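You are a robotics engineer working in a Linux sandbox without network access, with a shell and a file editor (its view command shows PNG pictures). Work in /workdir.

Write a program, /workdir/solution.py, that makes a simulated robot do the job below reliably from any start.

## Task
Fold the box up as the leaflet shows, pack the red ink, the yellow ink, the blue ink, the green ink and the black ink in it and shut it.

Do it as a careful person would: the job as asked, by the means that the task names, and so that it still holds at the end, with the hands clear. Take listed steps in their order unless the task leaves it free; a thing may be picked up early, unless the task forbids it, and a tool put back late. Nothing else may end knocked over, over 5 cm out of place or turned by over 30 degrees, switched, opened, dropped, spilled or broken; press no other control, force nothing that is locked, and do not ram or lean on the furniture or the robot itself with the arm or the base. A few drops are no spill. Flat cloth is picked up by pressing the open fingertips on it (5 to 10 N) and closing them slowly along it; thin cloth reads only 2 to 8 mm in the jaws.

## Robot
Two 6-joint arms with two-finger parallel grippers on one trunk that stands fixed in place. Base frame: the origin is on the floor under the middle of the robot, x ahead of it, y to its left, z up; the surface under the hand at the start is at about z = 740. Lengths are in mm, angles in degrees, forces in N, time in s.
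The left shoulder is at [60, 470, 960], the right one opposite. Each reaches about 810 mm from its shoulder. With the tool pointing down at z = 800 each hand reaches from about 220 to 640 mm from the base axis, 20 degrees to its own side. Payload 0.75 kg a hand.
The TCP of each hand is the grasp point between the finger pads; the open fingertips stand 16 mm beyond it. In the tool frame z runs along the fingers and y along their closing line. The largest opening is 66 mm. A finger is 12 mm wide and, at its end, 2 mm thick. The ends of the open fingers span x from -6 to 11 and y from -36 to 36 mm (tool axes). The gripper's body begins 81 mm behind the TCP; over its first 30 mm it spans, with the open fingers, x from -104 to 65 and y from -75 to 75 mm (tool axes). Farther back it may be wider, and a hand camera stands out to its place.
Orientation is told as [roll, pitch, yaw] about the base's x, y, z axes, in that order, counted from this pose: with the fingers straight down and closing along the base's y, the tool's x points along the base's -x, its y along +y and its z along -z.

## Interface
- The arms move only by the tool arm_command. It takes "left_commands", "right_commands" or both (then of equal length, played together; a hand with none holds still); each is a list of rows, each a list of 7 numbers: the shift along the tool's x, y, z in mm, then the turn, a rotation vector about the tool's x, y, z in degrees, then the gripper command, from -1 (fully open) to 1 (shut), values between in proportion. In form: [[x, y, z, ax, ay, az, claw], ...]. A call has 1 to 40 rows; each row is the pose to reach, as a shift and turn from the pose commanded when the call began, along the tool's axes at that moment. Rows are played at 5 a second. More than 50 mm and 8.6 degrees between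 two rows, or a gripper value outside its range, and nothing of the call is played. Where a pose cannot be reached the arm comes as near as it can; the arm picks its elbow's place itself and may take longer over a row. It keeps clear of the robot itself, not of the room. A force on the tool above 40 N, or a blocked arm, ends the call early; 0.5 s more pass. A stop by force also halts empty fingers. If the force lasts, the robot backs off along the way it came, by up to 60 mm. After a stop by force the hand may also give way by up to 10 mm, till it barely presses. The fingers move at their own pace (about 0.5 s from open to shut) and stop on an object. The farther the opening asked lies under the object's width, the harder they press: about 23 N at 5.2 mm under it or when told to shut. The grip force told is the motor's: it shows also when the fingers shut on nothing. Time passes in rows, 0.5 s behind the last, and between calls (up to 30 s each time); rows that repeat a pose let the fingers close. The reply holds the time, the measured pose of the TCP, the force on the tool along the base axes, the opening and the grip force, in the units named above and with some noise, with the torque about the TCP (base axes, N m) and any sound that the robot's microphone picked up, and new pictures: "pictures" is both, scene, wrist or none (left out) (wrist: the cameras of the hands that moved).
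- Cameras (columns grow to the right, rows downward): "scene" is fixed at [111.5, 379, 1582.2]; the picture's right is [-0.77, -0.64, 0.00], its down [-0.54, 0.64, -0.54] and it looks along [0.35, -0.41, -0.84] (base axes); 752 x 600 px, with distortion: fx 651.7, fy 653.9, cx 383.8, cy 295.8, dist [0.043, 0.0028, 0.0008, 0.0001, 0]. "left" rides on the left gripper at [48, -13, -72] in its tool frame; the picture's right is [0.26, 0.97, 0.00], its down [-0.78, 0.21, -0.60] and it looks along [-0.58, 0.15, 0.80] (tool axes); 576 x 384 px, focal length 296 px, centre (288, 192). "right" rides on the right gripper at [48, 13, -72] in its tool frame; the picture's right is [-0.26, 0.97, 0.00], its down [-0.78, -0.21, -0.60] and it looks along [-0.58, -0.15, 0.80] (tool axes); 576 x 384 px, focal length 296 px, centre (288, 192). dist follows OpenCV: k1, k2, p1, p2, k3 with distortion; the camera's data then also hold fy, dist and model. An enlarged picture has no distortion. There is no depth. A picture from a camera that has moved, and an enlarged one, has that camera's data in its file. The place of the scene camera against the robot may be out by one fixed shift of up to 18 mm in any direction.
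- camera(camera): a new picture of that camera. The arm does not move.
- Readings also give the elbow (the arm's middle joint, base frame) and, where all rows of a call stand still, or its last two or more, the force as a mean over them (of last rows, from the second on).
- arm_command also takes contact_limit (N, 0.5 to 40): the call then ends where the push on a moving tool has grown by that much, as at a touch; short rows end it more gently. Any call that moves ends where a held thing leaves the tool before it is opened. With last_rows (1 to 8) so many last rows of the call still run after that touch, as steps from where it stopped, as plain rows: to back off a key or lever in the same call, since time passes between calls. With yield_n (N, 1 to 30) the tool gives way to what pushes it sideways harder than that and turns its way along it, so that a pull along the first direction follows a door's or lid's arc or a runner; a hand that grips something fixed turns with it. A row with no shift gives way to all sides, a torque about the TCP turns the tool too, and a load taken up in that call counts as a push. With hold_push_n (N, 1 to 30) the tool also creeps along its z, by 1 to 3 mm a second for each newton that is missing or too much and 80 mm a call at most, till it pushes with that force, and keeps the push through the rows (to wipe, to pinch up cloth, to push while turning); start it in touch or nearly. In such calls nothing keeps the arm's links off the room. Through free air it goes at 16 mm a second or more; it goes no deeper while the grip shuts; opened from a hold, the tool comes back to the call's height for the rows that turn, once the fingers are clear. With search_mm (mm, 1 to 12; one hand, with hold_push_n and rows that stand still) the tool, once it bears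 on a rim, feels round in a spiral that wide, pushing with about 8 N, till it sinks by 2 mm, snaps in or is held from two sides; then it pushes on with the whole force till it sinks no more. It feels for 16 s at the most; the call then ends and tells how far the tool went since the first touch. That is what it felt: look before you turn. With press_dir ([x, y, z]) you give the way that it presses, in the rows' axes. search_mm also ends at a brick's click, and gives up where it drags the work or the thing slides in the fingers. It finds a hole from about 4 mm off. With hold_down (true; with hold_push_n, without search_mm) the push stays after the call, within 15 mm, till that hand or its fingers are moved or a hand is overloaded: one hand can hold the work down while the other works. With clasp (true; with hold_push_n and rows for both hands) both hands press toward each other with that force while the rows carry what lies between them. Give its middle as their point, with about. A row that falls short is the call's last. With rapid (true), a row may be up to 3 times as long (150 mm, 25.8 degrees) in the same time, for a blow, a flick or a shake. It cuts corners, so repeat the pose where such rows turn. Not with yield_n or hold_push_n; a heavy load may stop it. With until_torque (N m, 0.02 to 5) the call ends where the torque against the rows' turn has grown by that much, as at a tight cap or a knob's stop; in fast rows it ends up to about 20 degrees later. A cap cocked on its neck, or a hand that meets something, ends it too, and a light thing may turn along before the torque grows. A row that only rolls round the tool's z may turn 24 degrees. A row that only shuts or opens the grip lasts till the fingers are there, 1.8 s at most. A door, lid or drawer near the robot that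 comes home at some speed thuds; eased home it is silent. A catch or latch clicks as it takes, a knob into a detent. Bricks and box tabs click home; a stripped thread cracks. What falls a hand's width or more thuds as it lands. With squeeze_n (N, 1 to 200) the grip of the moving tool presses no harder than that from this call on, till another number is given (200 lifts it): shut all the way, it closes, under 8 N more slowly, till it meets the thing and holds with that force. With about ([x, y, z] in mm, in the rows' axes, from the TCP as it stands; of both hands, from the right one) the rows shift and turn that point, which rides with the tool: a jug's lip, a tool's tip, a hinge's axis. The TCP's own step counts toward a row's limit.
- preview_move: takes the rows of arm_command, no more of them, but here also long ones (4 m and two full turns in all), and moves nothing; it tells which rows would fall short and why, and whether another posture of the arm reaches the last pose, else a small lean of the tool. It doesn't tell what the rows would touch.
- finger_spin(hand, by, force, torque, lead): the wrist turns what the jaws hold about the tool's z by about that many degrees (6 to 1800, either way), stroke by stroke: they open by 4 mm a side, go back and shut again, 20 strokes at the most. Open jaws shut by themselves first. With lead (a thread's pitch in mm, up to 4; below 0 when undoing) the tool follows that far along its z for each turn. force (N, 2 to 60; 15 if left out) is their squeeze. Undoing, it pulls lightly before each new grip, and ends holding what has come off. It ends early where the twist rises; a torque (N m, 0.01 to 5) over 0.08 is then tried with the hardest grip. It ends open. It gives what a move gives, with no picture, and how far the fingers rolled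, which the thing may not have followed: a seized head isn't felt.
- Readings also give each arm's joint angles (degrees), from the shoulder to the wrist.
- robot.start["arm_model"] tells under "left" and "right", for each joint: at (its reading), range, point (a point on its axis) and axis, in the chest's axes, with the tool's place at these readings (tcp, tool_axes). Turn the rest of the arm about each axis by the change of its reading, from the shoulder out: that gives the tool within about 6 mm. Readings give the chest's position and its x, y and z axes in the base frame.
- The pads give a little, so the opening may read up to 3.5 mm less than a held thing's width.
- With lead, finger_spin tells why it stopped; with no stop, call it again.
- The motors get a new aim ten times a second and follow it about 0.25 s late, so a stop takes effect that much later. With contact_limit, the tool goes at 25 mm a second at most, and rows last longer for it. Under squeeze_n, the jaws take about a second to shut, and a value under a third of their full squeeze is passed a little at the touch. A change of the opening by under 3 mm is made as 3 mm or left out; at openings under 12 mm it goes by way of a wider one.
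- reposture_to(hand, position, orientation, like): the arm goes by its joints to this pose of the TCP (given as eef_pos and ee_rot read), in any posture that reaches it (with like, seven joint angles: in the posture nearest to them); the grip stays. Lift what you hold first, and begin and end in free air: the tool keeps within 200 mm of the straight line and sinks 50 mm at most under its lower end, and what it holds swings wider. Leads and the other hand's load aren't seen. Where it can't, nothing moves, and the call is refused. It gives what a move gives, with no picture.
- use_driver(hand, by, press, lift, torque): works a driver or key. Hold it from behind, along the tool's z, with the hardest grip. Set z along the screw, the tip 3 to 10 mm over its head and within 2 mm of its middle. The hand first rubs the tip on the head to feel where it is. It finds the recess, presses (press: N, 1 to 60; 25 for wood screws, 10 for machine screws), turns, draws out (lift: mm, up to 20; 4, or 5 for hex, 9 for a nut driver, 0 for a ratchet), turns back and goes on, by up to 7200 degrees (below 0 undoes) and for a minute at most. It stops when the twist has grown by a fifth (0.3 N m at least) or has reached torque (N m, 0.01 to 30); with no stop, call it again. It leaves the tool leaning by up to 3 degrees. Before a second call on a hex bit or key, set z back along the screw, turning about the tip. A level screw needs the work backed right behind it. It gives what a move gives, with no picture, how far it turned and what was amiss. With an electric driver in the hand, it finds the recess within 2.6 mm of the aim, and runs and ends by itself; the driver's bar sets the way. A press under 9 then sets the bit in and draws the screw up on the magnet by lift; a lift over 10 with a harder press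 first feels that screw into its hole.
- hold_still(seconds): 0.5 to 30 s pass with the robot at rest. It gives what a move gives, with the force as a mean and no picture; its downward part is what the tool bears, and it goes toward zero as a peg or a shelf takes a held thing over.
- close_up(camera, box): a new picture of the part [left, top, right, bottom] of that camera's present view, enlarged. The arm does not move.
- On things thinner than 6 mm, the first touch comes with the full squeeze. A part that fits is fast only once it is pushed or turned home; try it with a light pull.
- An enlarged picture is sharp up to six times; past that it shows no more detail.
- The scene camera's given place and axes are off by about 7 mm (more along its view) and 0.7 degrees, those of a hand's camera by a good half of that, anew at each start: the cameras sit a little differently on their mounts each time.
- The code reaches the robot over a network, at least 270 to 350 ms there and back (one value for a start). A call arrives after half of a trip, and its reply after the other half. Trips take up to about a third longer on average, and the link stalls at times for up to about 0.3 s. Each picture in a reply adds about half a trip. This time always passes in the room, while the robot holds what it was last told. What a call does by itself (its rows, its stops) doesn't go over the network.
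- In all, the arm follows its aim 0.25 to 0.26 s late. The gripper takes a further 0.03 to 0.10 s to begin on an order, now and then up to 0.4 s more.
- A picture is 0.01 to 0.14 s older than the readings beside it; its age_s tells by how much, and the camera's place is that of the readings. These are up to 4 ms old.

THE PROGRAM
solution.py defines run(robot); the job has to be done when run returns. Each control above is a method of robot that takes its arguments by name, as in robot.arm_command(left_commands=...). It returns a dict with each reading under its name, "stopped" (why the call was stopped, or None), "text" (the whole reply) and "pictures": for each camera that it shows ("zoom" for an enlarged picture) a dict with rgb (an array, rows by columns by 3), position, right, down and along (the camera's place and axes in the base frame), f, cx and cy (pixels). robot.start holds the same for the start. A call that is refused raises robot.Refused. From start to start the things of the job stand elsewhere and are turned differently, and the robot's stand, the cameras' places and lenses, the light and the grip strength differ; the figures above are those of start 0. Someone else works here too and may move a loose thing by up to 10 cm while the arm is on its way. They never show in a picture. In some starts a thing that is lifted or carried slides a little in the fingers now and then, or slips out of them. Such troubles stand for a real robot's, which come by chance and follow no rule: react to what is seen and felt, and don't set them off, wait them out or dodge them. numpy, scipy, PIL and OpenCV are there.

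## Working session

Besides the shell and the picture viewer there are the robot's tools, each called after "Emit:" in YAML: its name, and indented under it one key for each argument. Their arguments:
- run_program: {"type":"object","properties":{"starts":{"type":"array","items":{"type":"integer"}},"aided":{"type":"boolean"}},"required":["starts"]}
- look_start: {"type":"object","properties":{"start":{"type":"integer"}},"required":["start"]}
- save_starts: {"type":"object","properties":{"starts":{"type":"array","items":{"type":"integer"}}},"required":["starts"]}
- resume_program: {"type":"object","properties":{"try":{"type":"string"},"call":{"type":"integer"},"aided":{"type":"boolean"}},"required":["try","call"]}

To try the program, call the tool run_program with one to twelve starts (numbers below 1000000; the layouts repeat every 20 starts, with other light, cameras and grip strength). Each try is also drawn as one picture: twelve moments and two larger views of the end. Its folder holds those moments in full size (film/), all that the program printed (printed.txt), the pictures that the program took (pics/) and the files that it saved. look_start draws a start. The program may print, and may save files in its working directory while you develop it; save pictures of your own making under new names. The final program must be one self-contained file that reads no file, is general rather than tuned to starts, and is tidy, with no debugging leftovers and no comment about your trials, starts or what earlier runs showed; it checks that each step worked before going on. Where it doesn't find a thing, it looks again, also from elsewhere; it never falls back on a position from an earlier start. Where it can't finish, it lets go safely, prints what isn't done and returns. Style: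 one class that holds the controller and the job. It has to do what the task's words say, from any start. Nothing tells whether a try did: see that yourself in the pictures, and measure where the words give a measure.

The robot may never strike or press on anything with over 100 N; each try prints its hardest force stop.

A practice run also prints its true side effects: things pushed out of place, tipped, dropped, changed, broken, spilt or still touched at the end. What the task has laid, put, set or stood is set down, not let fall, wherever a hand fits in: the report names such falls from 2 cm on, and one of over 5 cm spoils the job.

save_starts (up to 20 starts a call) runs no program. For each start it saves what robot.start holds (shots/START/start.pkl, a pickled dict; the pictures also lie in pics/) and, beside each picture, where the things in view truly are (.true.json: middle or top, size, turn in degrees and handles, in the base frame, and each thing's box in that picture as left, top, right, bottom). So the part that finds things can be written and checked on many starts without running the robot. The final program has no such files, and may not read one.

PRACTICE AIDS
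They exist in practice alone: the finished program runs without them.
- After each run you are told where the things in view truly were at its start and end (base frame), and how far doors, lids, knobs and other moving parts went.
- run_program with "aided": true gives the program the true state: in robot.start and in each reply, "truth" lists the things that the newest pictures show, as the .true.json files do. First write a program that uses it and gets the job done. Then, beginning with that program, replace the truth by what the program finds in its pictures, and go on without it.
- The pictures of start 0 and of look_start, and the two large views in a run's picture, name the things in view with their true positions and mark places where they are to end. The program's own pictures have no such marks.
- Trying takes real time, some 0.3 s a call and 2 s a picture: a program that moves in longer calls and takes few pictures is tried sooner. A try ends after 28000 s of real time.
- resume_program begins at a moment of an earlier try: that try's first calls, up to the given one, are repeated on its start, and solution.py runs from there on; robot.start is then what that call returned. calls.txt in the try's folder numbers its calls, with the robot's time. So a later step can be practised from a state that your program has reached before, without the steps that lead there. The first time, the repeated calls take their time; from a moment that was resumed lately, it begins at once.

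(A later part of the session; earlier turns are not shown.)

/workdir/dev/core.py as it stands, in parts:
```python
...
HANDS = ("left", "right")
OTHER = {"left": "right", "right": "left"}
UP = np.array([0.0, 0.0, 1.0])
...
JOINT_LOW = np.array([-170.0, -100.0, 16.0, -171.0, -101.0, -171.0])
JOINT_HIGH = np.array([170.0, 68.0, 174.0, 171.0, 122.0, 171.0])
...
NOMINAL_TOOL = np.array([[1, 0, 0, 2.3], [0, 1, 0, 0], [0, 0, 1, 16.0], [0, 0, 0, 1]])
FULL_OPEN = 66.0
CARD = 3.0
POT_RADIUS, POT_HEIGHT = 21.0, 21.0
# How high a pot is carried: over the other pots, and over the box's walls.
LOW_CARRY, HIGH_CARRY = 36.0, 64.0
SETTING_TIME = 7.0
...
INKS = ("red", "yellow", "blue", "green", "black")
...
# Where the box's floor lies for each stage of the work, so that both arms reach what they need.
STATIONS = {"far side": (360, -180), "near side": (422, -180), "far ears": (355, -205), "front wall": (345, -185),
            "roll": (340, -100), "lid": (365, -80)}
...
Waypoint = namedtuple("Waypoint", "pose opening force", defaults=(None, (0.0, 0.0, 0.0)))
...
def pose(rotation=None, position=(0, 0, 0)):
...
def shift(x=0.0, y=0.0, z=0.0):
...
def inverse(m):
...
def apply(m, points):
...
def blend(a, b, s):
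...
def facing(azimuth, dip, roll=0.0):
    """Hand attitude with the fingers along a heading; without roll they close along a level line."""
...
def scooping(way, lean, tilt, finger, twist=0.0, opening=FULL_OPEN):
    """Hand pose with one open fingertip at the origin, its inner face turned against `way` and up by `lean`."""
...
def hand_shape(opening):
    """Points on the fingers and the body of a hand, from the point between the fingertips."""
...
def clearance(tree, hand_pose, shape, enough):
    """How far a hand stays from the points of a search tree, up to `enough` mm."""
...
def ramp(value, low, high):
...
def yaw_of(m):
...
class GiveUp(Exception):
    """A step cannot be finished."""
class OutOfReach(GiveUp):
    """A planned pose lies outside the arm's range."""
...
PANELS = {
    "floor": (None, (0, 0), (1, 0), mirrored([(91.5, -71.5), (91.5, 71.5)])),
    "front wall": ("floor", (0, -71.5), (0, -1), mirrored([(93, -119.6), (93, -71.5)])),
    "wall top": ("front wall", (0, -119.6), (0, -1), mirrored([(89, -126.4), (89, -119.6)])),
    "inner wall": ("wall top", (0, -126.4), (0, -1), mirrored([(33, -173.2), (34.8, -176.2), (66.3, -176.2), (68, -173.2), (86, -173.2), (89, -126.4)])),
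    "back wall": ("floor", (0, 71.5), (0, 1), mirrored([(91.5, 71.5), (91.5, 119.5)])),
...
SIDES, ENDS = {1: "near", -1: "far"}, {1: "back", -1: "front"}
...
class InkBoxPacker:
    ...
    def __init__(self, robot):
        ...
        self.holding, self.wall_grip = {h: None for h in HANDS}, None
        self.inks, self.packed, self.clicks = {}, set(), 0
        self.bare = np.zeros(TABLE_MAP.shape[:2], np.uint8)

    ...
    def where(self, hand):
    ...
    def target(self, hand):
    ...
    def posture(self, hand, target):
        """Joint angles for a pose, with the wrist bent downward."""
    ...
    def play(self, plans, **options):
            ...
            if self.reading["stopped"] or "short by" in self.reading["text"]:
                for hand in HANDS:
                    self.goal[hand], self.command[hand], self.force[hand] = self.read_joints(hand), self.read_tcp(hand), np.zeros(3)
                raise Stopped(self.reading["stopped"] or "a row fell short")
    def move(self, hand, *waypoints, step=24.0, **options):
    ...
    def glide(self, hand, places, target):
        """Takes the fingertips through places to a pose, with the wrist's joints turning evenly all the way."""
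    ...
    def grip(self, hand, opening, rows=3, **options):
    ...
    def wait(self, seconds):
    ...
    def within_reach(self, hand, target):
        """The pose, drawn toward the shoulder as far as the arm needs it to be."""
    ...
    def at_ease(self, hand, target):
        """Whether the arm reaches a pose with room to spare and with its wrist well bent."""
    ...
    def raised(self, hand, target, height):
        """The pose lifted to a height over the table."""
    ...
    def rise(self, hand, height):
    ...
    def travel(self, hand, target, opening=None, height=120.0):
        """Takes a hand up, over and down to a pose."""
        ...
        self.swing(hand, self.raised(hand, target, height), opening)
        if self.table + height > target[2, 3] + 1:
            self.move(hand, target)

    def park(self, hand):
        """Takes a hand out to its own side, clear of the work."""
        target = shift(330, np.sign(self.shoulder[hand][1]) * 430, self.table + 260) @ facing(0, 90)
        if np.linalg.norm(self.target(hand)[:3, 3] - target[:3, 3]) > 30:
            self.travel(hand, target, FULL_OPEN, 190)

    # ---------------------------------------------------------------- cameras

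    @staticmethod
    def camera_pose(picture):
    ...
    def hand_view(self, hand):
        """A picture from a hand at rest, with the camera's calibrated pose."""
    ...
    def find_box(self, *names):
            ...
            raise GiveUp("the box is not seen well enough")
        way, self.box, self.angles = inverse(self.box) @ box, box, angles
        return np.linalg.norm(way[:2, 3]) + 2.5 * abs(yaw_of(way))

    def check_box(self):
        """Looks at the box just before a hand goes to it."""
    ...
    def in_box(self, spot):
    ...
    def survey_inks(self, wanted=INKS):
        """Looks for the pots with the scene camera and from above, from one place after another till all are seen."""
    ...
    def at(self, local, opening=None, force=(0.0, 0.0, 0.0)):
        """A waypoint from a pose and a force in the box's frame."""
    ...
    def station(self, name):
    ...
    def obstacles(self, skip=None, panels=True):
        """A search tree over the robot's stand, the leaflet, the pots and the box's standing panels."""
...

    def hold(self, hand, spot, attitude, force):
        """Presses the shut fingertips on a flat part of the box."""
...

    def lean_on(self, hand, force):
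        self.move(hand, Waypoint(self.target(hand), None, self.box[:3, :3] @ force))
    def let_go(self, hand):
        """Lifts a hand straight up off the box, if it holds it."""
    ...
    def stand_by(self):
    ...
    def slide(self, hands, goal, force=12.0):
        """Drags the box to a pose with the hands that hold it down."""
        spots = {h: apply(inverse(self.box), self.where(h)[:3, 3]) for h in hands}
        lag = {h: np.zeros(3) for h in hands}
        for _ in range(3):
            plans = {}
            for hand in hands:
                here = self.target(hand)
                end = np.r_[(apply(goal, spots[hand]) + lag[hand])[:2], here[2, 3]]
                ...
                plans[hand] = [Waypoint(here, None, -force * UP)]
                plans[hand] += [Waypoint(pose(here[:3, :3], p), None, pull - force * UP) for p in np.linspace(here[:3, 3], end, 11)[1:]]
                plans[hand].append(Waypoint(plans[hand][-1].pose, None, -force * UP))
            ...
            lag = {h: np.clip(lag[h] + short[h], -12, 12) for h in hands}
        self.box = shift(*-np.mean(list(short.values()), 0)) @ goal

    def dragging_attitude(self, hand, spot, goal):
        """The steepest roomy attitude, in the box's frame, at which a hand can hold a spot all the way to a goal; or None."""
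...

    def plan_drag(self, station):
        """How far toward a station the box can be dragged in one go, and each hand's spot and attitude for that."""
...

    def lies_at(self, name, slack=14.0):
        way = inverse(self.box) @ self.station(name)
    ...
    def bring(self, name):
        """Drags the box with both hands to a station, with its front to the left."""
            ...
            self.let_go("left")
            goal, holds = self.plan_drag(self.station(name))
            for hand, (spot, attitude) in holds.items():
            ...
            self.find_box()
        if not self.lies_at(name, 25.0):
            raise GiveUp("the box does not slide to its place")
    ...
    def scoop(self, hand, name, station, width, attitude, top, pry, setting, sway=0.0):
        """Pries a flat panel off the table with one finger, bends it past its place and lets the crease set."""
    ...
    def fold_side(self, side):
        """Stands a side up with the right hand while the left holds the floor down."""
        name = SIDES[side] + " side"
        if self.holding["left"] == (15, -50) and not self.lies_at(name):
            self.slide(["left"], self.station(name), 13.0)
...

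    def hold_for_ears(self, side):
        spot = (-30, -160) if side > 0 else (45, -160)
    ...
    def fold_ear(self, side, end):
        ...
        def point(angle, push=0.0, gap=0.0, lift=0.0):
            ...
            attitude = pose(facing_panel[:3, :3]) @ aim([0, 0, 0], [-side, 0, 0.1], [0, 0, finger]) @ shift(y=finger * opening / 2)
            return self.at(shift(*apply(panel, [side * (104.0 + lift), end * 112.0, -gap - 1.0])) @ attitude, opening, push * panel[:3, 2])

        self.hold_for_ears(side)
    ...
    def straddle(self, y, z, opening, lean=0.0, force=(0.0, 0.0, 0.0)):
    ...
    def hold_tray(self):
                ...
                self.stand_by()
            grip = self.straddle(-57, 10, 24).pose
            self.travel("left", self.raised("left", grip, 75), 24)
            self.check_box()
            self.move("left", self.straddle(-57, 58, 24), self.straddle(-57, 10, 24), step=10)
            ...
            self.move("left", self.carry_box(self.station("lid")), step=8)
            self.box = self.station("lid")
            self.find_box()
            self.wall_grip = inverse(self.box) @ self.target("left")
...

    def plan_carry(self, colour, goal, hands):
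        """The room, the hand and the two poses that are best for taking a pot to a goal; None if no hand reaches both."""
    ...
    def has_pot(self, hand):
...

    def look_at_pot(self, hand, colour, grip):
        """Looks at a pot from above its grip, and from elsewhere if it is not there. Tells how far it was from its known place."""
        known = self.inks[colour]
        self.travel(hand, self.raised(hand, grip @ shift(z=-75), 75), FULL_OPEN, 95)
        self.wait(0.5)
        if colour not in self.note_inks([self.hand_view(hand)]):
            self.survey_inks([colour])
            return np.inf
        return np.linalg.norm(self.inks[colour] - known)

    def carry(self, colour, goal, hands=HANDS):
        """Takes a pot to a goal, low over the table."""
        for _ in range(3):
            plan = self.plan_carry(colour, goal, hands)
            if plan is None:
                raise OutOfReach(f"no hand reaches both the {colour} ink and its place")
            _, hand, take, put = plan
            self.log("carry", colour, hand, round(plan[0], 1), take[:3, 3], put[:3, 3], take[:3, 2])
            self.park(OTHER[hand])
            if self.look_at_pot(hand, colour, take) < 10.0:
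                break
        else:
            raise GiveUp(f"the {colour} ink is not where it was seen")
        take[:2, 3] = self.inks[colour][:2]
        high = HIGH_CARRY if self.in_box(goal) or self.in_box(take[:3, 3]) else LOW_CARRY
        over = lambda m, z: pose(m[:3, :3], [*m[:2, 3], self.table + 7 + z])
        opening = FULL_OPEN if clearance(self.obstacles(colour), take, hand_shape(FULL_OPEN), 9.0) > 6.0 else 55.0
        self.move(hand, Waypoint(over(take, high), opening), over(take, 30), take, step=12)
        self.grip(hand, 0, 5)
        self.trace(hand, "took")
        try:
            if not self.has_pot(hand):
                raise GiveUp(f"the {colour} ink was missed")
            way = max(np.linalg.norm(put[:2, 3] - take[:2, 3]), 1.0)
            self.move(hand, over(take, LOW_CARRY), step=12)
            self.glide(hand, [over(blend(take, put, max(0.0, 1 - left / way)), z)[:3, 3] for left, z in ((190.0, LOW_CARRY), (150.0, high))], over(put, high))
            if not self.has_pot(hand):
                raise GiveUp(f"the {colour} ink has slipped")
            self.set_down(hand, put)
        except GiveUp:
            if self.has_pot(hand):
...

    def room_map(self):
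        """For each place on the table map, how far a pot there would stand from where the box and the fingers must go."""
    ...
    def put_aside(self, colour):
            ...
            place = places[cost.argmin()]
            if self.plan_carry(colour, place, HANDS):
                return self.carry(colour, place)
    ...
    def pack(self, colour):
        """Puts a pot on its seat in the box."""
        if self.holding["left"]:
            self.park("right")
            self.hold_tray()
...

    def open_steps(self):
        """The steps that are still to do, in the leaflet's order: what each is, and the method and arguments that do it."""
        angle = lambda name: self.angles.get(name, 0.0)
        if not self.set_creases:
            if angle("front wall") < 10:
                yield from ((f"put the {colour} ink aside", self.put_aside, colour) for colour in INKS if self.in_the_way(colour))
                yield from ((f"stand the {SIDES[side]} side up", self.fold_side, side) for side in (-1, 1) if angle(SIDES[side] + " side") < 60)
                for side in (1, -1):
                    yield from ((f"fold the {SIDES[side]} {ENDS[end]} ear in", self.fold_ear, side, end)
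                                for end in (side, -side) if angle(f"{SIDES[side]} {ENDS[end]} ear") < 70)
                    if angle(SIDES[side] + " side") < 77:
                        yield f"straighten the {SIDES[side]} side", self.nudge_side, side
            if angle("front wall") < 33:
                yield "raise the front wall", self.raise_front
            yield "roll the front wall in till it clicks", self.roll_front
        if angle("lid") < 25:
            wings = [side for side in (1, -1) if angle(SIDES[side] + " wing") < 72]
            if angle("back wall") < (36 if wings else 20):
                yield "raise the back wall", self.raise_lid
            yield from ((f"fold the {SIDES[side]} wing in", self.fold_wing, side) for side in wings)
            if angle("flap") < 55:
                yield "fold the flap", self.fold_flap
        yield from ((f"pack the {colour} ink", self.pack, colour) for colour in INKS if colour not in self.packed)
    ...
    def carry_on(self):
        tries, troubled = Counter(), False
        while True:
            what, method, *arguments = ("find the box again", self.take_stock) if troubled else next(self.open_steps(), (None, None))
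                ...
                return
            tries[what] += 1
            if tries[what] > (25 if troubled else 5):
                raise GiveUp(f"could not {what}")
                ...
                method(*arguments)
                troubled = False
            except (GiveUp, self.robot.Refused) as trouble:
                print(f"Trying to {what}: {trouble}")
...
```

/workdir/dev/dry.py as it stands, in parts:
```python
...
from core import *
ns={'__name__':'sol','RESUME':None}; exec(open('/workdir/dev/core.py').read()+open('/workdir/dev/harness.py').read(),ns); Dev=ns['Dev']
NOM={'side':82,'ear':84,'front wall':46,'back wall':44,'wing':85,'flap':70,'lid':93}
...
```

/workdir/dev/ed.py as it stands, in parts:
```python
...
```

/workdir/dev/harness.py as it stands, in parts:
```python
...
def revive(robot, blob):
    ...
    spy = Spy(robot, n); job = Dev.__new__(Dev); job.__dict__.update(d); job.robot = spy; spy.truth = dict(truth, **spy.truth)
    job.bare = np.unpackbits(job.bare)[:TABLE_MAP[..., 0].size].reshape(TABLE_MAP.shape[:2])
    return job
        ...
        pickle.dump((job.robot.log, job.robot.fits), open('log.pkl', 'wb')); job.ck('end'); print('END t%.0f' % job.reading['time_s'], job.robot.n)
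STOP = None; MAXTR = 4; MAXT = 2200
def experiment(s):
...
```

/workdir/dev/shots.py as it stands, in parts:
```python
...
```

View /workdir/v.png

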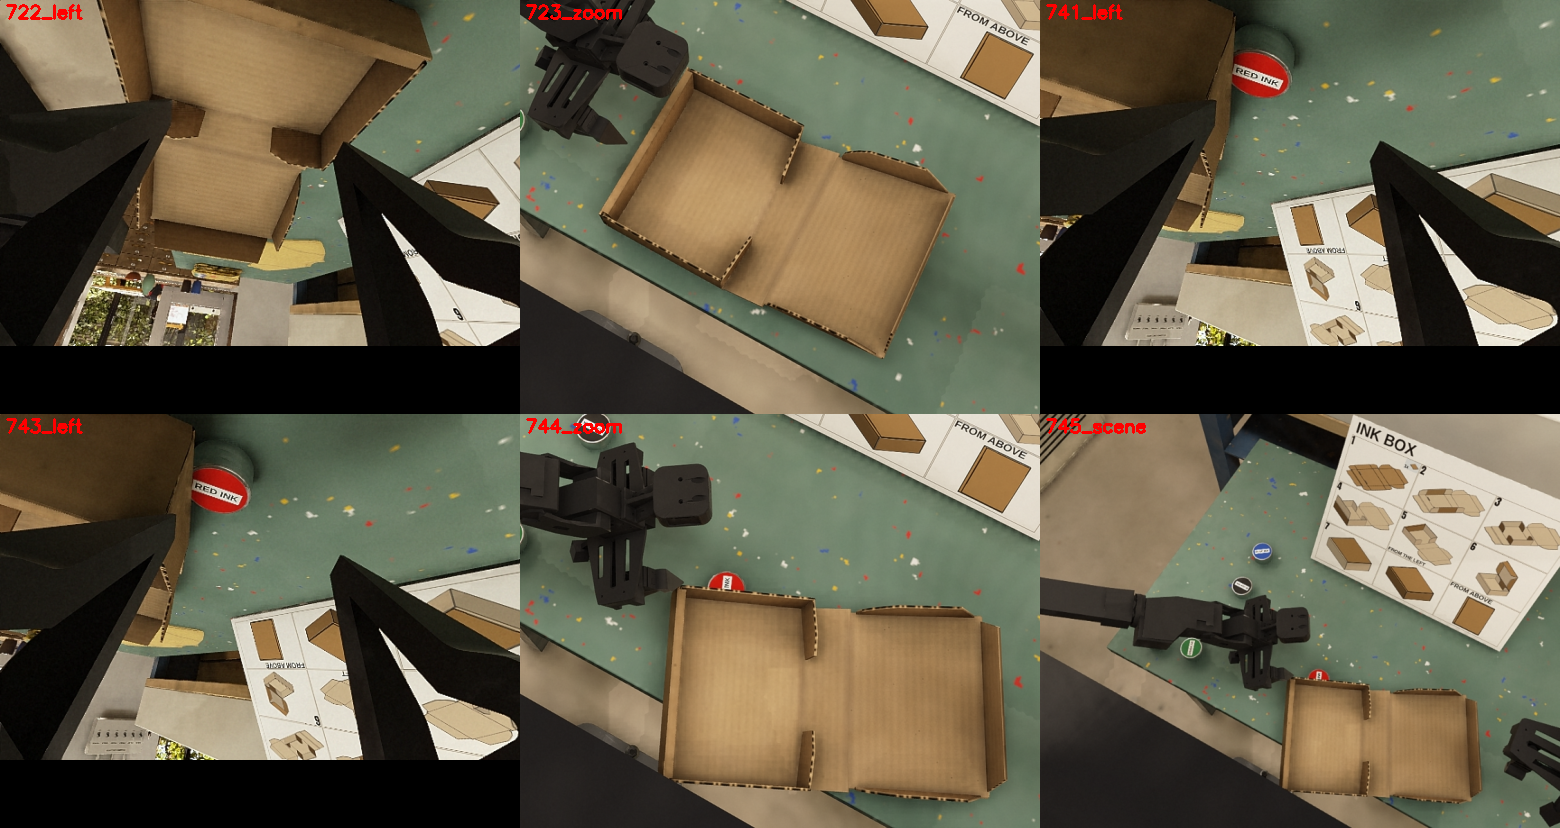

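```bash
cd /workdir/dev; cat > o5.py <<'E'
from lg import *
import geom
from geom import cloud, body, forearm
L=load('52_2')[0]; j=job([e for e in L if e['n']==210][0]); j.offset={h:np.zeros(6) for h in HANDS}; j.tool={h:NOMINAL_TOOL for h in HANDS}
def path(side,station,att,top=140):
    name=SIDES[side]+' side'; width=48.3; _,origin,way,_=PANELS[name]
    frame = pose(np.column_stack([[*way, 0], np.cross(UP, [*way, 0]), UP]), [*np.where(np.abs(way) > 0, origin, station), 0])
    pts=[(width+14,50),(width+9,0),(width-5,0)]+[(33*np.cos(np.radians(a)),33*np.sin(np.radians(a))) for a in (45,90,115,top)]+[(30,70)]
    return [j.box@pose(None,apply(frame,[x,0,z]))@att for x,z in pts]
def ev(side,station,att,H):
    P=path(side,station,att); tr=cKDTree(H); w=dict(hands=99,plat=99,q5=99,m=99,leaf=99)
    for T in P:
        try: q=j.posture('right',T)
        except OutOfReach: return None
        C=apply(T,cloud('right',66)); w['hands']=min(w['hands'],tr.query(C)[0].min()); a=geom.env_clear(C,566); w['plat']=min(w['plat'],a[0]); w['leaf']=min(w['leaf'],a[1])
        w['q5']=min(w['q5'],q[4]); w['m']=min(w['m'],(q-JOINT_LOW).min(),(JOINT_HIGH-q).min()); w['q6']=q[5]
    return {k:int(v) for k,v in w.items()}
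for spot,az,dip,roll,op in (((15,-50),100,53,90,0),((0,-50),100,53,0,66),((0,-50),100,50,0,66),((-10,-50),105,53,0,66),((0,-50),100,53,180,66),((0,-50),100,53,-180,66)):
    print('HOLD',spot,az,dip,roll,op)
    for side,opts in ((1,[(52,12,3,-1,15),(52,12,0,1,0),(40,12,0,1,0),(25,12,0,1,0),(25,12,-3,1,15),(25,14,0,1,-10),(40,15,0,1,0)]),(-1,[(30,15,0,-1,0),(45,15,0,-1,0)])):
        j.box=j.station(SIDES[side]+' side'); T=j.box@shift(*spot,5)@facing(az,dip,roll)
        try: q=j.posture('left',T); q2=j.posture('left',shift(z=70)@T)
        except OutOfReach: print('  no reach',side); continue
        H=apply(T,cloud('left',op)); print('  q',q,q2,'low %.0f'%(apply(T,body('left',op))[:,2].min()-740))
        for y,lean,tilt,f,tw in opts: print('    ',side,(y,lean,tilt,f,tw),ev(side,y,scooping((side,0),lean,tilt,f,tw),H))
E
python o5.py
```

```text
HOLD (15, -50) 100 53 90 0
  q [-56.  64.  49. -26.  35. 131.] [-56.  57.  49. -22.  41. 127.] low 37
     1 (52, 12, 3, -1, 15) {'hands': 21, 'plat': 25, 'q5': 17, 'm': 43, 'leaf': 99, 'q6': -56}
     1 (52, 12, 0, 1, 0) {'hands': 32, 'plat': 27, 'q5': 23, 'm': 10, 'leaf': 99, 'q6': 146}
     1 (40, 12, 0, 1, 0) {'hands': 20, 'plat': 27, 'q5': 24, 'm': 9, 'leaf': 99, 'q6': 148}
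     1 (25, 12, 0, 1, 0) {'hands': 6, 'plat': 27, 'q5': 26, 'm': 9, 'leaf': 99, 'q6': 149}
     1 (25, 12, -3, 1, 15) {'hands': 8, 'plat': 23, 'q5': 26, 'm': 22, 'leaf': 99, 'q6': 136}
     1 (25, 14, 0, 1, -10) {'hands': 10, 'plat': 20, 'q5': 28, 'm': 0, 'leaf': 99, 'q6': 164}
     1 (40, 15, 0, 1, 0) {'hands': 20, 'plat': 21, 'q5': 23, 'm': 0, 'leaf': 99, 'q6': 153}
  q [-61.  57.  65. -27.  25. 130.] [-61.  49.  65. -21.  32. 124.] low 37
     -1 (30, 15, 0, -1, 0) {'hands': 52, 'plat': 99, 'q5': 65, 'm': 15, 'leaf': 27, 'q6': 117}
     -1 (45, 15, 0, -1, 0) {'hands': 65, 'plat': 99, 'q5': 64, 'm': 17, 'leaf': 27, 'q6': 116}
HOLD (0, -50) 100 53 0 66
  q [-54.  68.  42. -24.  39.  40.] [-54.  61.  42. -22.  45.  37.] low 34
     1 (52, 12, 3, -1, 15) {'hands': 33, 'plat': 25, 'q5': 17, 'm': 43, 'leaf': 99, 'q6': -56}
     1 (52, 12, 0, 1, 0) {'hands': 24, 'plat': 27, 'q5': 23, 'm': 10, 'leaf': 99, 'q6': 146}
     1 (40, 12, 0, 1, 0) {'hands': 17, 'plat': 27, 'q5': 24, 'm': 9, 'leaf': 99, 'q6': 148}
     1 (25, 12, 0, 1, 0) {'hands': 10, 'plat': 27, 'q5': 26, 'm': 9, 'leaf': 99, 'q6': 149}
     1 (25, 12, -3, 1, 15) {'hands': 5, 'plat': 23, 'q5': 26, 'm': 22, 'leaf': 99, 'q6': 136}
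     1 (25, 14, 0, 1, -10) {'hands': 9, 'plat': 20, 'q5': 28, 'm': 0, 'leaf': 99, 'q6': 164}
     1 (40, 15, 0, 1, 0) {'hands': 21, 'plat': 21, 'q5': 23, 'm': 0, 'leaf': 99, 'q6': 153}
  q [-60.  59.  60. -26.  28.  40.] [-60.  51.  61. -22.  35.  35.] low 34
     -1 (30, 15, 0, -1, 0) {'hands': 37, 'plat': 99, 'q5': 65, 'm': 15, 'leaf': 27, 'q6': 117}
     -1 (45, 15, 0, -1, 0) {'hands': 46, 'plat': 99, 'q5': 64, 'm': 17, 'leaf': 27, 'q6': 116}
HOLD (0, -50) 100 50 0 66
  q [-54.  66.  47. -30.  34.  46.] [-54.  59.  48. -26.  40.  41.] low 28
     1 (52, 12, 3, -1, 15) {'hands': 34, 'plat': 25, 'q5': 17, 'm': 43, 'leaf': 99, 'q6': -56}
     1 (52, 12, 0, 1, 0) {'hands': 29, 'plat': 27, 'q5': 23, 'm': 10, 'leaf': 99, 'q6': 146}
     1 (40, 12, 0, 1, 0) {'hands': 22, 'plat': 27, 'q5': 24, 'm': 9, 'leaf': 99, 'q6': 148}
     1 (25, 12, 0, 1, 0) {'hands': 13, 'plat': 27, 'q5': 26, 'm': 9, 'leaf': 99, 'q6': 149}
     1 (25, 12, -3, 1, 15) {'hands': 12, 'plat': 23, 'q5': 26, 'm': 22, 'leaf': 99, 'q6': 136}
     1 (25, 14, 0, 1, -10) {'hands': 13, 'plat': 20, 'q5': 28, 'm': 0, 'leaf': 99, 'q6': 164}
     1 (40, 15, 0, 1, 0) {'hands': 24, 'plat': 21, 'q5': 23, 'm': 0, 'leaf': 99, 'q6': 153}
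  q [-59.  58.  64. -34.  24.  48.] [-59.  50.  64. -27.  30.  40.] low 28
     -1 (30, 15, 0, -1, 0) {'hands': 45, 'plat': 99, 'q5': 65, 'm': 15, 'leaf': 27, 'q6': 117}
     -1 (45, 15, 0, -1, 0) {'hands': 51, 'plat': 99, 'q5': 64, 'm': 17, 'leaf': 27, 'q6': 116}
HOLD (-10, -50) 105 53 0 66
  no reach 1
  q [-60.  59.  60. -20.  27.  31.] [-60.  52.  60. -17.  33.  26.] low 34
     -1 (30, 15, 0, -1, 0) {'hands': 34, 'plat': 99, 'q5': 65, 'm': 15, 'leaf': 27, 'q6': 117}
     -1 (45, 15, 0, -1, 0) {'hands': 38, 'plat': 99, 'q5': 64, 'm': 17, 'leaf': 27, 'q6': 116}
HOLD (0, -50) 100 53 180 66
  q [ -54.   67.   44.  -25.   38. -138.] [ -54.   60.   44.  -22.   44. -142.] low 27
     1 (52, 12, 3, -1, 15) {'hands': 50, 'plat': 25, 'q5': 17, 'm': 43, 'leaf': 99, 'q6': -56}
     1 (52, 12, 0, 1, 0) {'hands': 48, 'plat': 27, 'q5': 23, 'm': 10, 'leaf': 99, 'q6': 146}
     1 (40, 12, 0, 1, 0) {'hands': 39, 'plat': 27, 'q5': 24, 'm': 9, 'leaf': 99, 'q6': 148}
     1 (25, 12, 0, 1, 0) {'hands': 32, 'plat': 27, 'q5': 26, 'm': 9, 'leaf': 99, 'q6': 149}
     1 (25, 12, -3, 1, 15) {'hands': 25, 'plat': 23, 'q5': 26, 'm': 22, 'leaf': 99, 'q6': 136}
     1 (25, 14, 0, 1, -10) {'hands': 29, 'plat': 20, 'q5': 28, 'm': 0, 'leaf': 99, 'q6': 164}
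     1 (40, 15, 0, 1, 0) {'hands': 44, 'plat': 21, 'q5': 23, 'm': 0, 'leaf': 99, 'q6': 153}
  q [ -59.   58.   62.  -27.   27. -139.] [ -59.   51.   62.  -22.   34. -145.] low 27
     -1 (30, 15, 0, -1, 0) {'hands': 39, 'plat': 99, 'q5': 65, 'm': 15, 'leaf': 27, 'q6': 117}
     -1 (45, 15, 0, -1, 0) {'hands': 48, 'plat': 99, 'q5': 64, 'm': 17, 'leaf': 27, 'q6': 116}
HOLD (0, -50) 100 53 -180 66
  q [ -54.   67.   44.  -25.   38. -138.] [ -54.   60.   44.  -22.   44. -142.] low 27
     1 (52, 12, 3, -1, 15) {'hands': 50, 'plat': 25, 'q5': 17, 'm': 43, 'leaf': 99, 'q6': -56}
     1 (52, 12, 0, 1, 0) {'hands': 48, 'plat': 27, 'q5': 23, 'm': 10, 'leaf': 99, 'q6': 146}
     1 (40, 12, 0, 1, 0) {'hands': 39, 'plat': 27, 'q5': 24, 'm': 9, 'leaf': 99, 'q6': 148}
     1 (25, 12, 0, 1, 0) {'hands': 32, 'plat': 27, 'q5': 26, 'm': 9, 'leaf': 99, 'q6': 149}
     1 (25, 12, -3, 1, 15) {'hands': 25, 'plat': 23, 'q5': 26, 'm': 22, 'leaf': 99, 'q6': 136}
     1 (25, 14, 0, 1, -10) {'hands': 29, 'plat': 20, 'q5': 28, 'm': 0, 'leaf': 99, 'q6': 164}
     1 (40, 15, 0, 1, 0) {'hands': 44, 'plat': 21, 'q5': 23, 'm': 0, 'leaf': 99, 'q6': 153}
  q [ -59.   58.   62.  -27.   27. -139.] [ -59.   51.   62.  -22.   34. -145.] low 27
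     -1 (30, 15, 0, -1, 0) {'hands': 39, 'plat': 99, 'q5': 65, 'm': 15, 'leaf': 27, 'q6': 117}
     -1 (45, 15, 0, -1, 0) {'hands': 48, 'plat': 99, 'q5': 64, 'm': 17, 'leaf': 27, 'q6': 116}
```

```bash
cd /workdir/dev; python - <<'E'
import pickle
st=pickle.load(open('/workdir/shots/0/start.pkl','rb')); print(st['arm_model']['left']['range'])
s=open('o5.py').read().split('for spot,az')[0]
exec(s)
for sy in (-180,-172):
  STATIONS['near side']=(422,sy)
  for spot,az,dip,roll,op in (((0,-52),100,48,0,60),((0,-52),112,50,0,60),((0,-52),112,48,0,60),((0,-50),120,50,0,60)):
    print('HOLD',sy,spot,az,dip,roll,op)
    for side,opts in ((1,[(52,12,3,-1,15),(42,14,3,-1,15),(42,14,0,-1,0),(42,14,2,-1,8)]),(-1,[(30,15,0,-1,0)])):
        j.box=j.station(SIDES[side]+' side'); T=j.box@shift(*spot,5)@facing(az,dip,roll)
        try: q=j.posture('left',T); q2=j.posture('left',shift(z=70)@T)
        except OutOfReach: print('  no reach',side); continue
        H=apply(T,cloud('left',op)); print('  q',q,'low %.0f'%(apply(T,body('left',op))[:,2].min()-740))
        for y,lean,tilt,f,tw in opts if sy==-180 else []: print('    ',side,(y,lean,tilt,f,tw),ev(side,y,scooping((side,0),lean,tilt,f,tw),H))
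E
cd ..; python dev/lg.py 52_3 236 243 | cut -c1-70;  ./pr 52_3 | sed -n '/near side up/,/near back/p' | grep see | cut -c1-80
```

```text
[[-175.0, 175.0], [-104.0, 70.0], [0.0, 0.0], [2.0, 178.0], [-175.0, 175.0], [-105.0, 126.0], [-175.0, 175.0]]
HOLD -180 (0, -52) 100 48 0 60
  q [-54.  65.  50. -35.  31.  52.] low 25
     1 (52, 12, 3, -1, 15) {'hands': 35, 'plat': 25, 'q5': 17, 'm': 43, 'leaf': 99, 'q6': -56}
     1 (42, 14, 3, -1, 15) {'hands': 36, 'plat': 21, 'q5': 16, 'm': 43, 'leaf': 99, 'q6': -51}
     1 (42, 14, 0, -1, 0) {'hands': 11, 'plat': 23, 'q5': 23, 'm': 43, 'leaf': 99, 'q6': -27}
     1 (42, 14, 2, -1, 8) {'hands': 25, 'plat': 21, 'q5': 19, 'm': 44, 'leaf': 99, 'q6': -40}
  q [-59.  57.  67. -41.  21.  55.] low 25
     -1 (30, 15, 0, -1, 0) {'hands': 49, 'plat': 99, 'q5': 65, 'm': 15, 'leaf': 27, 'q6': 117}
HOLD -180 (0, -52) 112 50 0 60
  q [-57.  63.  53. -17.  26.  24.] low 28
     1 (52, 12, 3, -1, 15) {'hands': 32, 'plat': 25, 'q5': 17, 'm': 43, 'leaf': 99, 'q6': -56}
     1 (42, 14, 3, -1, 15) {'hands': 32, 'plat': 21, 'q5': 16, 'm': 43, 'leaf': 99, 'q6': -51}
     1 (42, 14, 0, -1, 0) {'hands': 6, 'plat': 23, 'q5': 23, 'm': 43, 'leaf': 99, 'q6': -27}
     1 (42, 14, 2, -1, 8) {'hands': 21, 'plat': 21, 'q5': 19, 'm': 44, 'leaf': 99, 'q6': -40}
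  q [-62.  56.  67. -13.  17.  17.] low 28
     -1 (30, 15, 0, -1, 0) {'hands': 42, 'plat': 99, 'q5': 65, 'm': 15, 'leaf': 27, 'q6': 117}
HOLD -180 (0, -52) 112 48 0 60
  q [-56.  62.  55. -21.  22.  28.] low 25
     1 (52, 12, 3, -1, 15) {'hands': 32, 'plat': 25, 'q5': 17, 'm': 43, 'leaf': 99, 'q6': -56}
     1 (42, 14, 3, -1, 15) {'hands': 32, 'plat': 21, 'q5': 16, 'm': 43, 'leaf': 99, 'q6': -51}
     1 (42, 14, 0, -1, 0) {'hands': 5, 'plat': 23, 'q5': 23, 'm': 43, 'leaf': 99, 'q6': -27}
     1 (42, 14, 2, -1, 8) {'hands': 20, 'plat': 21, 'q5': 19, 'm': 44, 'leaf': 99, 'q6': -40}
  q [-62.  56.  69. -17.  14.  21.] low 25
     -1 (30, 15, 0, -1, 0) {'hands': 47, 'plat': 99, 'q5': 65, 'm': 15, 'leaf': 27, 'q6': 117}
HOLD -180 (0, -50) 120 50 0 60
  q [-59.  63.  53.  -2.  24.   3.] low 28
     1 (52, 12, 3, -1, 15) {'hands': 27, 'plat': 25, 'q5': 17, 'm': 43, 'leaf': 99, 'q6': -56}
     1 (42, 14, 3, -1, 15) {'hands': 24, 'plat': 21, 'q5': 16, 'm': 43, 'leaf': 99, 'q6': -51}
     1 (42, 14, 0, -1, 0) {'hands': 3, 'plat': 23, 'q5': 23, 'm': 43, 'leaf': 99, 'q6': -27}
     1 (42, 14, 2, -1, 8) {'hands': 14, 'plat': 21, 'q5': 19, 'm': 44, 'leaf': 99, 'q6': -40}
  q [-64.  57.  67.   9.  17. -12.] low 28
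     -1 (30, 15, 0, -1, 0) {'hands': 37, 'plat': 99, 'q5': 65, 'm': 15, 'leaf': 27, 'q6': 117}
HOLD -172 (0, -52) 100 48 0 60
  q [-53.  63.  54. -38.  30.  54.] low 25
  q [-59.  57.  67. -41.  21.  55.] low 25
HOLD -172 (0, -52) 112 50 0 60
  q [-56.  61.  56. -19.  24.  26.] low 28
  q [-62.  56.  67. -13.  17.  17.] low 28
HOLD -172 (0, -52) 112 48 0 60
  q [-56.  61.  59. -23.  21.  31.] low 25
  q [-62.  56.  69. -17.  14.  21.] low 25
HOLD -172 (0, -50) 120 50 0 60
  q [-58.  61.  56.  -3.  22.   4.] low 28
  q [-64.  57.  67.   9.  17. -12.] low 28
236 hold | [ 16 -50 71] aim[ 15 -50 75] F[-3 6 2] op0/25 | [ 40 140 15
240 arm_ | [ 16 -51 23] aim[ 15 -50 25] F[ 9 -15  4] op0/26 | [ 41 140
241 arm_ | [ 14 -48 13] aim[ 15 -50  5] F[-9 14 28] op0/26 | [ 41 140 
242 arm_ | [ 14 -48 14] aim[ 14 -48 13] F[-10 16 25] op0/25 | [ 41 140
243 arm_ | [ 14 -44 21] aim[ 14 -48 13] F[-7 15 24] op23/0 | [ 42 140 
   179 see q0.84 (423 -181 181)  e(1 -0 -1)  | 
   185 see q0.91 (424 -180 181)  e(0 0 -1)  | 
   198 see q0.92 (432 -177 186) ns:1 e(1 0 -0)  | 
   202 see q0.92 (432 -178 186)  e(1 -0 -0)  | 
   211 see q0.88 (431 -179 186)  e(1 1 -0)  | 
   219 see q0.85 (433 -179 185)  e(1 -1 -1)  | 
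   232 see q0.90 (429 -184 183)  e(1 1 -1)  | 
   239 see q0.81 (431 -184 183)  e(-0 1 -1)  | 
   259 see q0.80 (421 -163 184) ns:1 fs:81 e(1 1 -0)  | 
   287 see q0.89 (423 -162 183)  e(2 1 -1)  | 
   295 see q0.86 (426 -161 183)  e(-0 -2 -0)  | 
   308 see q0.90 (424 -180 180)  e(2 1 -1)  | 
   315 see q0.79 (425 -180 180)  e(0 1 -1)  | 
   323 see q0.90 (426 -182 180)  e(0 -0 -1)  | 
   336 see q0.96 (432 -180 185) ns:83 e(0 1 -0)  | ns=85
```

```bash
cd /workdir/dev; cp -r parts parts_v3; python - <<'E'
from ed import *
sub('00','LOW_CARRY, HIGH_CARRY = 36.0, 64.0','LOW_CARRY, HIGH_CARRY = 36.0, 68.0')
sub('00','"near side": (422, -180)','"near side": (424, -175)')
sub('10','''        self.inks, self.packed, self.clicks = {}, set(), 0
''','''        self.inks, self.packed, self.clicks, self.tries = {}, set(), 0, Counter()
''')
sub('10','''        if self.table + height > target[2, 3] + 1:
            self.move(hand, target)
''','''        if self.table + height > target[2, 3] + 1:
            self.move(hand, target)
        self.check_arrival(hand)

    def check_arrival(self, hand):
        """Makes sure that a hand in free air is where it was sent."""
        for _ in range(2):
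            if np.linalg.norm((self.where(hand) - self.target(hand))[:3, 3]) < 12.0:
                return
            self.wait(1)
        raise GiveUp(f"the {hand} hand has not arrived")
''')
sub('40','''        way, self.box, self.angles = inverse(self.box) @ box, box, angles
        return np.linalg.norm(way[:2, 3]) + 2.5 * abs(yaw_of(way))
''','''        way, self.angles = inverse(self.box) @ box, angles
        self.place_box(box)
        return np.linalg.norm(way[:2, 3]) + 2.5 * abs(yaw_of(way))

    def place_box(self, box):
        """Notes a new pose of the box, and of the pots in it."""
        self.inks.update({colour: apply(box @ inverse(self.box), self.inks[colour]) for colour in self.packed})
        self.box = box
''')
between('50','    def hold(self','    def lean_on','''    def hold(self, hand, spot, attitude, force, opening=0.0):
        """Presses the fingertips on a flat part of the box. Set apart, they also keep it from turning."""
        touch = shift(*spot, CARD + 2) @ attitude
        if self.holding[hand] != spot:
            self.travel(hand, self.box @ shift(z=70) @ touch, opening)
            self.check_box()
            self.holding[hand] = spot
            self.move(hand, self.at(shift(z=20) @ touch), step=16)
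            self.move(hand, self.at(touch), self.at(touch, force=(0, 0, force[2])), step=8)
        self.lean_on(hand, force)

''')
sub('50','''        lag = {h: np.zeros(3) for h in hands}
''','''        turned = {h: (goal @ inverse(self.box) if self.opening[h] else np.eye(4)) @ self.target(h) for h in hands}
        lag = {h: np.zeros(3) for h in hands}
''')
sub('50','''[Waypoint(pose(here[:3, :3], p), None, pull - force * UP) for p in np.linspace(here[:3, 3], end, 11)[1:]]''','''[Waypoint(blend(here, pose(turned[hand][:3, :3], end), s), None, pull - force * UP) for s in np.linspace(0.1, 1, 10)]''')
sub('50','''        self.box = shift(*-np.mean(list(short.values()), 0)) @ goal
''','''        self.place_box(shift(*-np.mean(list(short.values()), 0)) @ goal)
''')
between('50','    def plan_drag','    def lies_at','''    def drag(self, station, choices):
        """Drags the box toward a station as far as it goes at once, by the first choice of spots that the hands reach."""
        for spots, share in product(choices, (1.0, 0.5)):
            goal = blend(self.box, station, share)
            if len(spots) == 1:
                goal[:3, :3] = self.box[:3, :3]
            attitudes = {hand: self.dragging_attitude(hand, spot, goal) for hand, spot in spots.items()}
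            if all(attitude is not None for attitude in attitudes.values()):
                break
        else:
            raise OutOfReach("no hand reaches the box")
        for hand, spot in spots.items():
            self.hold(hand, spot, attitudes[hand], (0, 0, -11))
        self.slide(list(spots), goal, 14.0)
        self.let_go("right")
        self.let_go("left")
        self.find_box()

''')
between('50','            goal, holds = self.plan_drag','        if not self.lies_at(name, 25','''            self.drag(self.station(name), ({"left": (0, -140), "right": (0, 130)}, {"right": (0, 20)}, {"left": (0, -50)}))
''')
between('60','        name = SIDES[side] + " side"\n        if self.holding','    def hold_for_ears','''        name, spot = SIDES[side] + " side", (0, -52)
        if self.holding["left"] == spot and not self.lies_at(name, 8.0):
            self.slide(["left"], self.station(name), 13.0)
            self.find_box()
        self.bring(name)
        if not self.holding["left"]:
            self.stand_by()
        self.hold("left", spot, facing(108, 50), (7 * side, 0, -22), 60.0)
        if side < 0:
            self.scoop("right", name, 30, 48.3, scooping((-1, 0), 15, 0, -1), 148, 26, 15)
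        else:
            self.scoop("right", name, 42, 48.3, scooping((1, 0), 14, 3, -1, 15), 142, 26, 15)

''')
sub('60','''            return self.at(shift(*apply(panel, [side * (104.0 + lift), end * 112.0, -gap - 1.0])) @ attitude, opening, push * panel[:3, 2])
''','''            touch = self.at(shift(*apply(panel, [side * (104.0 + lift), end * 112.0, -gap - 1.0])) @ attitude, opening, push * panel[:3, 2])
            return touch._replace(pose=self.within_reach("right", touch.pose)) if lift else touch
''')
sub('65','''            grip = self.straddle(-57, 10, 24).pose
            self.travel("left", self.raised("left", grip, 75), 24)
''','''            if not self.at_ease("left", self.straddle(-57, 10, 24).pose) and not self.lies_at("lid", 35.0) and len(self.packed) < len(INKS):
                self.drag(self.station("lid"), [{"right": (0, 20)}])
            self.travel("left", self.raised("left", self.straddle(-57, 10, 24).pose, 75), 24)
''')
sub('65','''            self.box = self.station("lid")
''','''            self.place_box(self.station("lid"))
''')
between('70','    def look_at_pot','    def room_map','''    def look_at_pot(self, hand, colour, grip):
        """Looks at a pot from above its grip, and from elsewhere if it is not seen there. Tells how far it was from its known place."""
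        known, above = self.inks[colour], self.raised(hand, grip @ shift(z=-75), 75)
        self.travel(hand, above, FULL_OPEN, 95)
        self.wait(0.5)
        if colour not in self.note_inks([self.hand_view(hand)]):
            self.survey_inks([colour])
            self.park(OTHER[hand])
            self.travel(hand, above, FULL_OPEN)
        return np.linalg.norm(self.inks[colour] - known)

    def carrying_path(self, start, goal):
        """The fingertips' places from over one spot to over another: low over the table, and high from well before the box on."""
        places = np.linspace(start, goal, 25)
        x, y, _ = apply(inverse(self.box), places).T
        distance = np.hypot(np.maximum(np.abs(x) - 93, 0), np.maximum(-73 - y, 0))
        high = ramp(distance, POT_RADIUS + 70, POT_RADIUS + 30) * bool(self.angles)
        places[:, 2] = self.table + 7 + LOW_CARRY + (HIGH_CARRY - LOW_CARRY) * high
        return places

    def carry(self, colour, goal):
        """Takes a pot to a goal."""
        for _ in range(3):
            plan = self.plan_carry(colour, goal)
            if plan is None:
                raise OutOfReach(f"no hand reaches both the {colour} ink and its place")
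            _, hand, take, put = plan
            self.log("carry", colour, hand, round(plan[0], 1), take[:3, 3], put[:3, 3], take[:3, 2])
            self.park(OTHER[hand])
            if self.look_at_pot(hand, colour, take) < 10.0:
                break
        else:
            raise GiveUp(f"the {colour} ink is not where it was seen")
        take[:2, 3] = self.inks[colour][:2]
        path = self.carrying_path(take[:3, 3], put[:3, 3])
        over_take, over_put = pose(take[:3, :3], path[0]), pose(put[:3, :3], path[-1])
        opening = FULL_OPEN if clearance(self.obstacles(colour), take, hand_shape(FULL_OPEN), 9.0) > 6.0 else 55.0
        self.move(hand, Waypoint(shift(z=12) @ over_take, opening), shift(z=30) @ take, take, step=12)
        self.grip(hand, 0, 5)
        self.trace(hand, "took")
        try:
            if not self.has_pot(hand):
                raise GiveUp(f"the {colour} ink was missed")
            self.move(hand, over_take, step=12)
            self.glide(hand, path[1:-1], over_put)
            self.check_arrival(hand)
            if not self.has_pot(hand):
                raise GiveUp(f"the {colour} ink has slipped")
            self.set_down(hand, put)
        except GiveUp:
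            if self.has_pot(hand):
                self.move(hand, self.rise(hand, 7 + HIGH_CARRY), self.raised(hand, take, 7 + HIGH_CARRY), step=14)
                self.set_down(hand, take)
            raise
        self.inks[colour] = goal
        self.look_at_pot(hand, colour, put)

''')
sub('70','def plan_carry(self, colour, goal, hands):','def plan_carry(self, colour, goal):')
sub('70','        for hand in hands:\n','        for hand in HANDS:\n')
sub('70','self.plan_carry(colour, place, HANDS)','self.plan_carry(colour, place)')
between('70','        if self.holding["left"]:\n            self.park("right")',None,'''        if self.holding["left"] or not self.lies_at("lid", 25.0):
            self.park("right")
            self.hold_tray()
            self.let_go("left")
            self.travel("left", self.box @ shift(0, -70, 130) @ facing(90, 65), FULL_OPEN)
            self.find_box()
        self.carry(colour, self.seat(colour))
        self.find_box()
        miss = np.linalg.norm(self.inks[colour] - self.seat(colour))
        self.log("packed", colour, miss)
        if self.in_box(self.inks[colour]) and miss < (12.0 if len(self.packed) < 4 else 20.0):
            self.packed.add(colour)
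''')
between('90','    def open_steps','        if angle("lid") < 25:','''    def open_steps(self):
        """The steps that are still to do, in the leaflet's order: what each is, and the method and arguments that do it."""
        angle = lambda name: self.angles.get(name, 0.0)
        if not self.set_creases:
            if angle("front wall") < 10:
                yield from ((f"put the {colour} ink aside", self.put_aside, colour) for colour in INKS if self.in_the_way(colour))
                for side in (-1, 1):
                    wall = SIDES[side] + " side"
                    if angle(wall) < 60:
                        yield f"stand the {wall} up", self.fold_side, side
                    elif angle(wall) < 79.5 and not any("ear" in name for name in self.angles) and self.tries[f"fold the {wall} further"] < 2:
                        yield f"fold the {wall} further", self.fold_side, side
                for side in (1, -1):
                    wall = SIDES[side] + " side"
                    yield from ((f"fold the {SIDES[side]} {ENDS[end]} ear in", self.fold_ear, side, end)
                                for end in (side, -side) if angle(f"{SIDES[side]} {ENDS[end]} ear") < 70)
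                    if angle(wall) < 78 and self.tries[f"straighten the {wall}"] < 2:
                        yield f"straighten the {wall}", self.nudge_side, side
            if angle("front wall") < 33:
                yield "raise the front wall", self.raise_front
            yield "roll the front wall in till it clicks", self.roll_front
''')
sub('90','''        tries, troubled = Counter(), False
''','''        troubled = False
''')
sub('90','''            tries[what] += 1
            if tries[what] > (25 if troubled else 5):''','''            self.tries[what] += 1
            if self.tries[what] > (25 if troubled else 6):''')
sub('harness.py','MAXTR = 4; MAXT = 2200','MAXTR = 7; MAXT = 2600')
sub('harness.py',"    job.bare = np.unpackbits","    job.tries = Counter()\n    job.bare = np.unpackbits")
E
python build.py dev; python - <<'E'
import sys; sys.path.insert(0,'/workdir/dev')
from lg import *
errs=[]
for p in sorted(glob.glob('/workdir/runs/052*')):
    r=f"{int(p.split('/')[-1][:3])}_{p.split('start')[-1]}"
    for e in load(r)[0]:
        if e['call']=='arm_command' and 'state' in e and e['n']>50:
            j=job(e)
            for h in HANDS:
                T=j.target(h)
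                if T[2,3]>785 and not j.holding[h] and not np.any(j.force[h]): errs.append((np.linalg.norm((j.where(h)-T)[:3,3]),r,e['n'],e['tag'][:18],h))
E=np.array([e[0] for e in errs]); print(np.percentile(E,[50,90,99]))
from collections import Counter
print(Counter((e[1],e[3],e[4]) for e in errs if e[0]>10).most_common(30))
E
tail -22 dry.py
```

```text
[ 2.  4. 12.]
[(('52_16', 'stand the near sid', 'right'), 23), (('52_4', 'raise the front wa', 'left'), 22), (('52_4', 'roll the front wal', 'left'), 8), (('52_1', 'pack the red ink', 'left'), 5), (('52_16', 'find the box again', 'left'), 3), (('52_16', 'stand the near sid', 'left'), 3), (('52_3', 'find the box again', 'left'), 3), (('52_3', 'find the box again', 'right'), 2), (('52_4', 'raise the front wa', 'right'), 2), (('52_4', 'roll the front wal', 'right'), 1)]
        for h in HANDS: j.park(h)
        for h in HANDS:
            for l in BLANK_LOOKOUTS: view_blank(h,*l)
            j.park(h)
        spy.tag='survey'
        for hand,x,y,az in INK_LOOKOUTS: j.park(OTHER[hand]); j.travel(hand,pose(None,[x,y,970.])@facing(az,65),FULL_OPEN)
        j.carry_on()
        if 'x' in sys.argv:
            spy.tag='again'; j.angles.update({'back wall':52,'lid':51,'flap':64}); j.park('left'); j.park('right'); j.set_ajar(); print([j.goal[h].round() for h in HANDS])
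            spy.tag='lift'; j.lift_flap(); print(j.goal['left'].round())
            spy.tag='stock'
            for hand, y in (("left", -170), ("right", 200)): j.park(hand); j.travel(hand, j.within_reach(hand, j.box @ shift(0, y, 245) @ facing(90 * np.sign(-y), 80)), FULL_OPEN)
    except KeyboardInterrupt: pass
    except Exception:
        import traceback; print(spy.tag,traceback.format_exc()[-600:])
    print('#',n,'time',round(m.t),[l for l in out if 'Trying' in l],[l.split('carry')[1][:70] for l in out if 'carry' in l and float(l.split()[4])<4])
    if verbose: print('\n'.join(out))
    for t,w in worst.items():
        s=' '.join(f'{k}={v:.0f}'+str(at[t,k]).replace(' ','') for k,v in w.items() if v<20)
        if s: print('   ',t,s)
if __name__=='__main__':
    for n in eval(sys.argv[1]): dry(n,'v' in sys.argv[2:],next((a[2:] for a in sys.argv[2:] if a.startswith('u=')),None))
```

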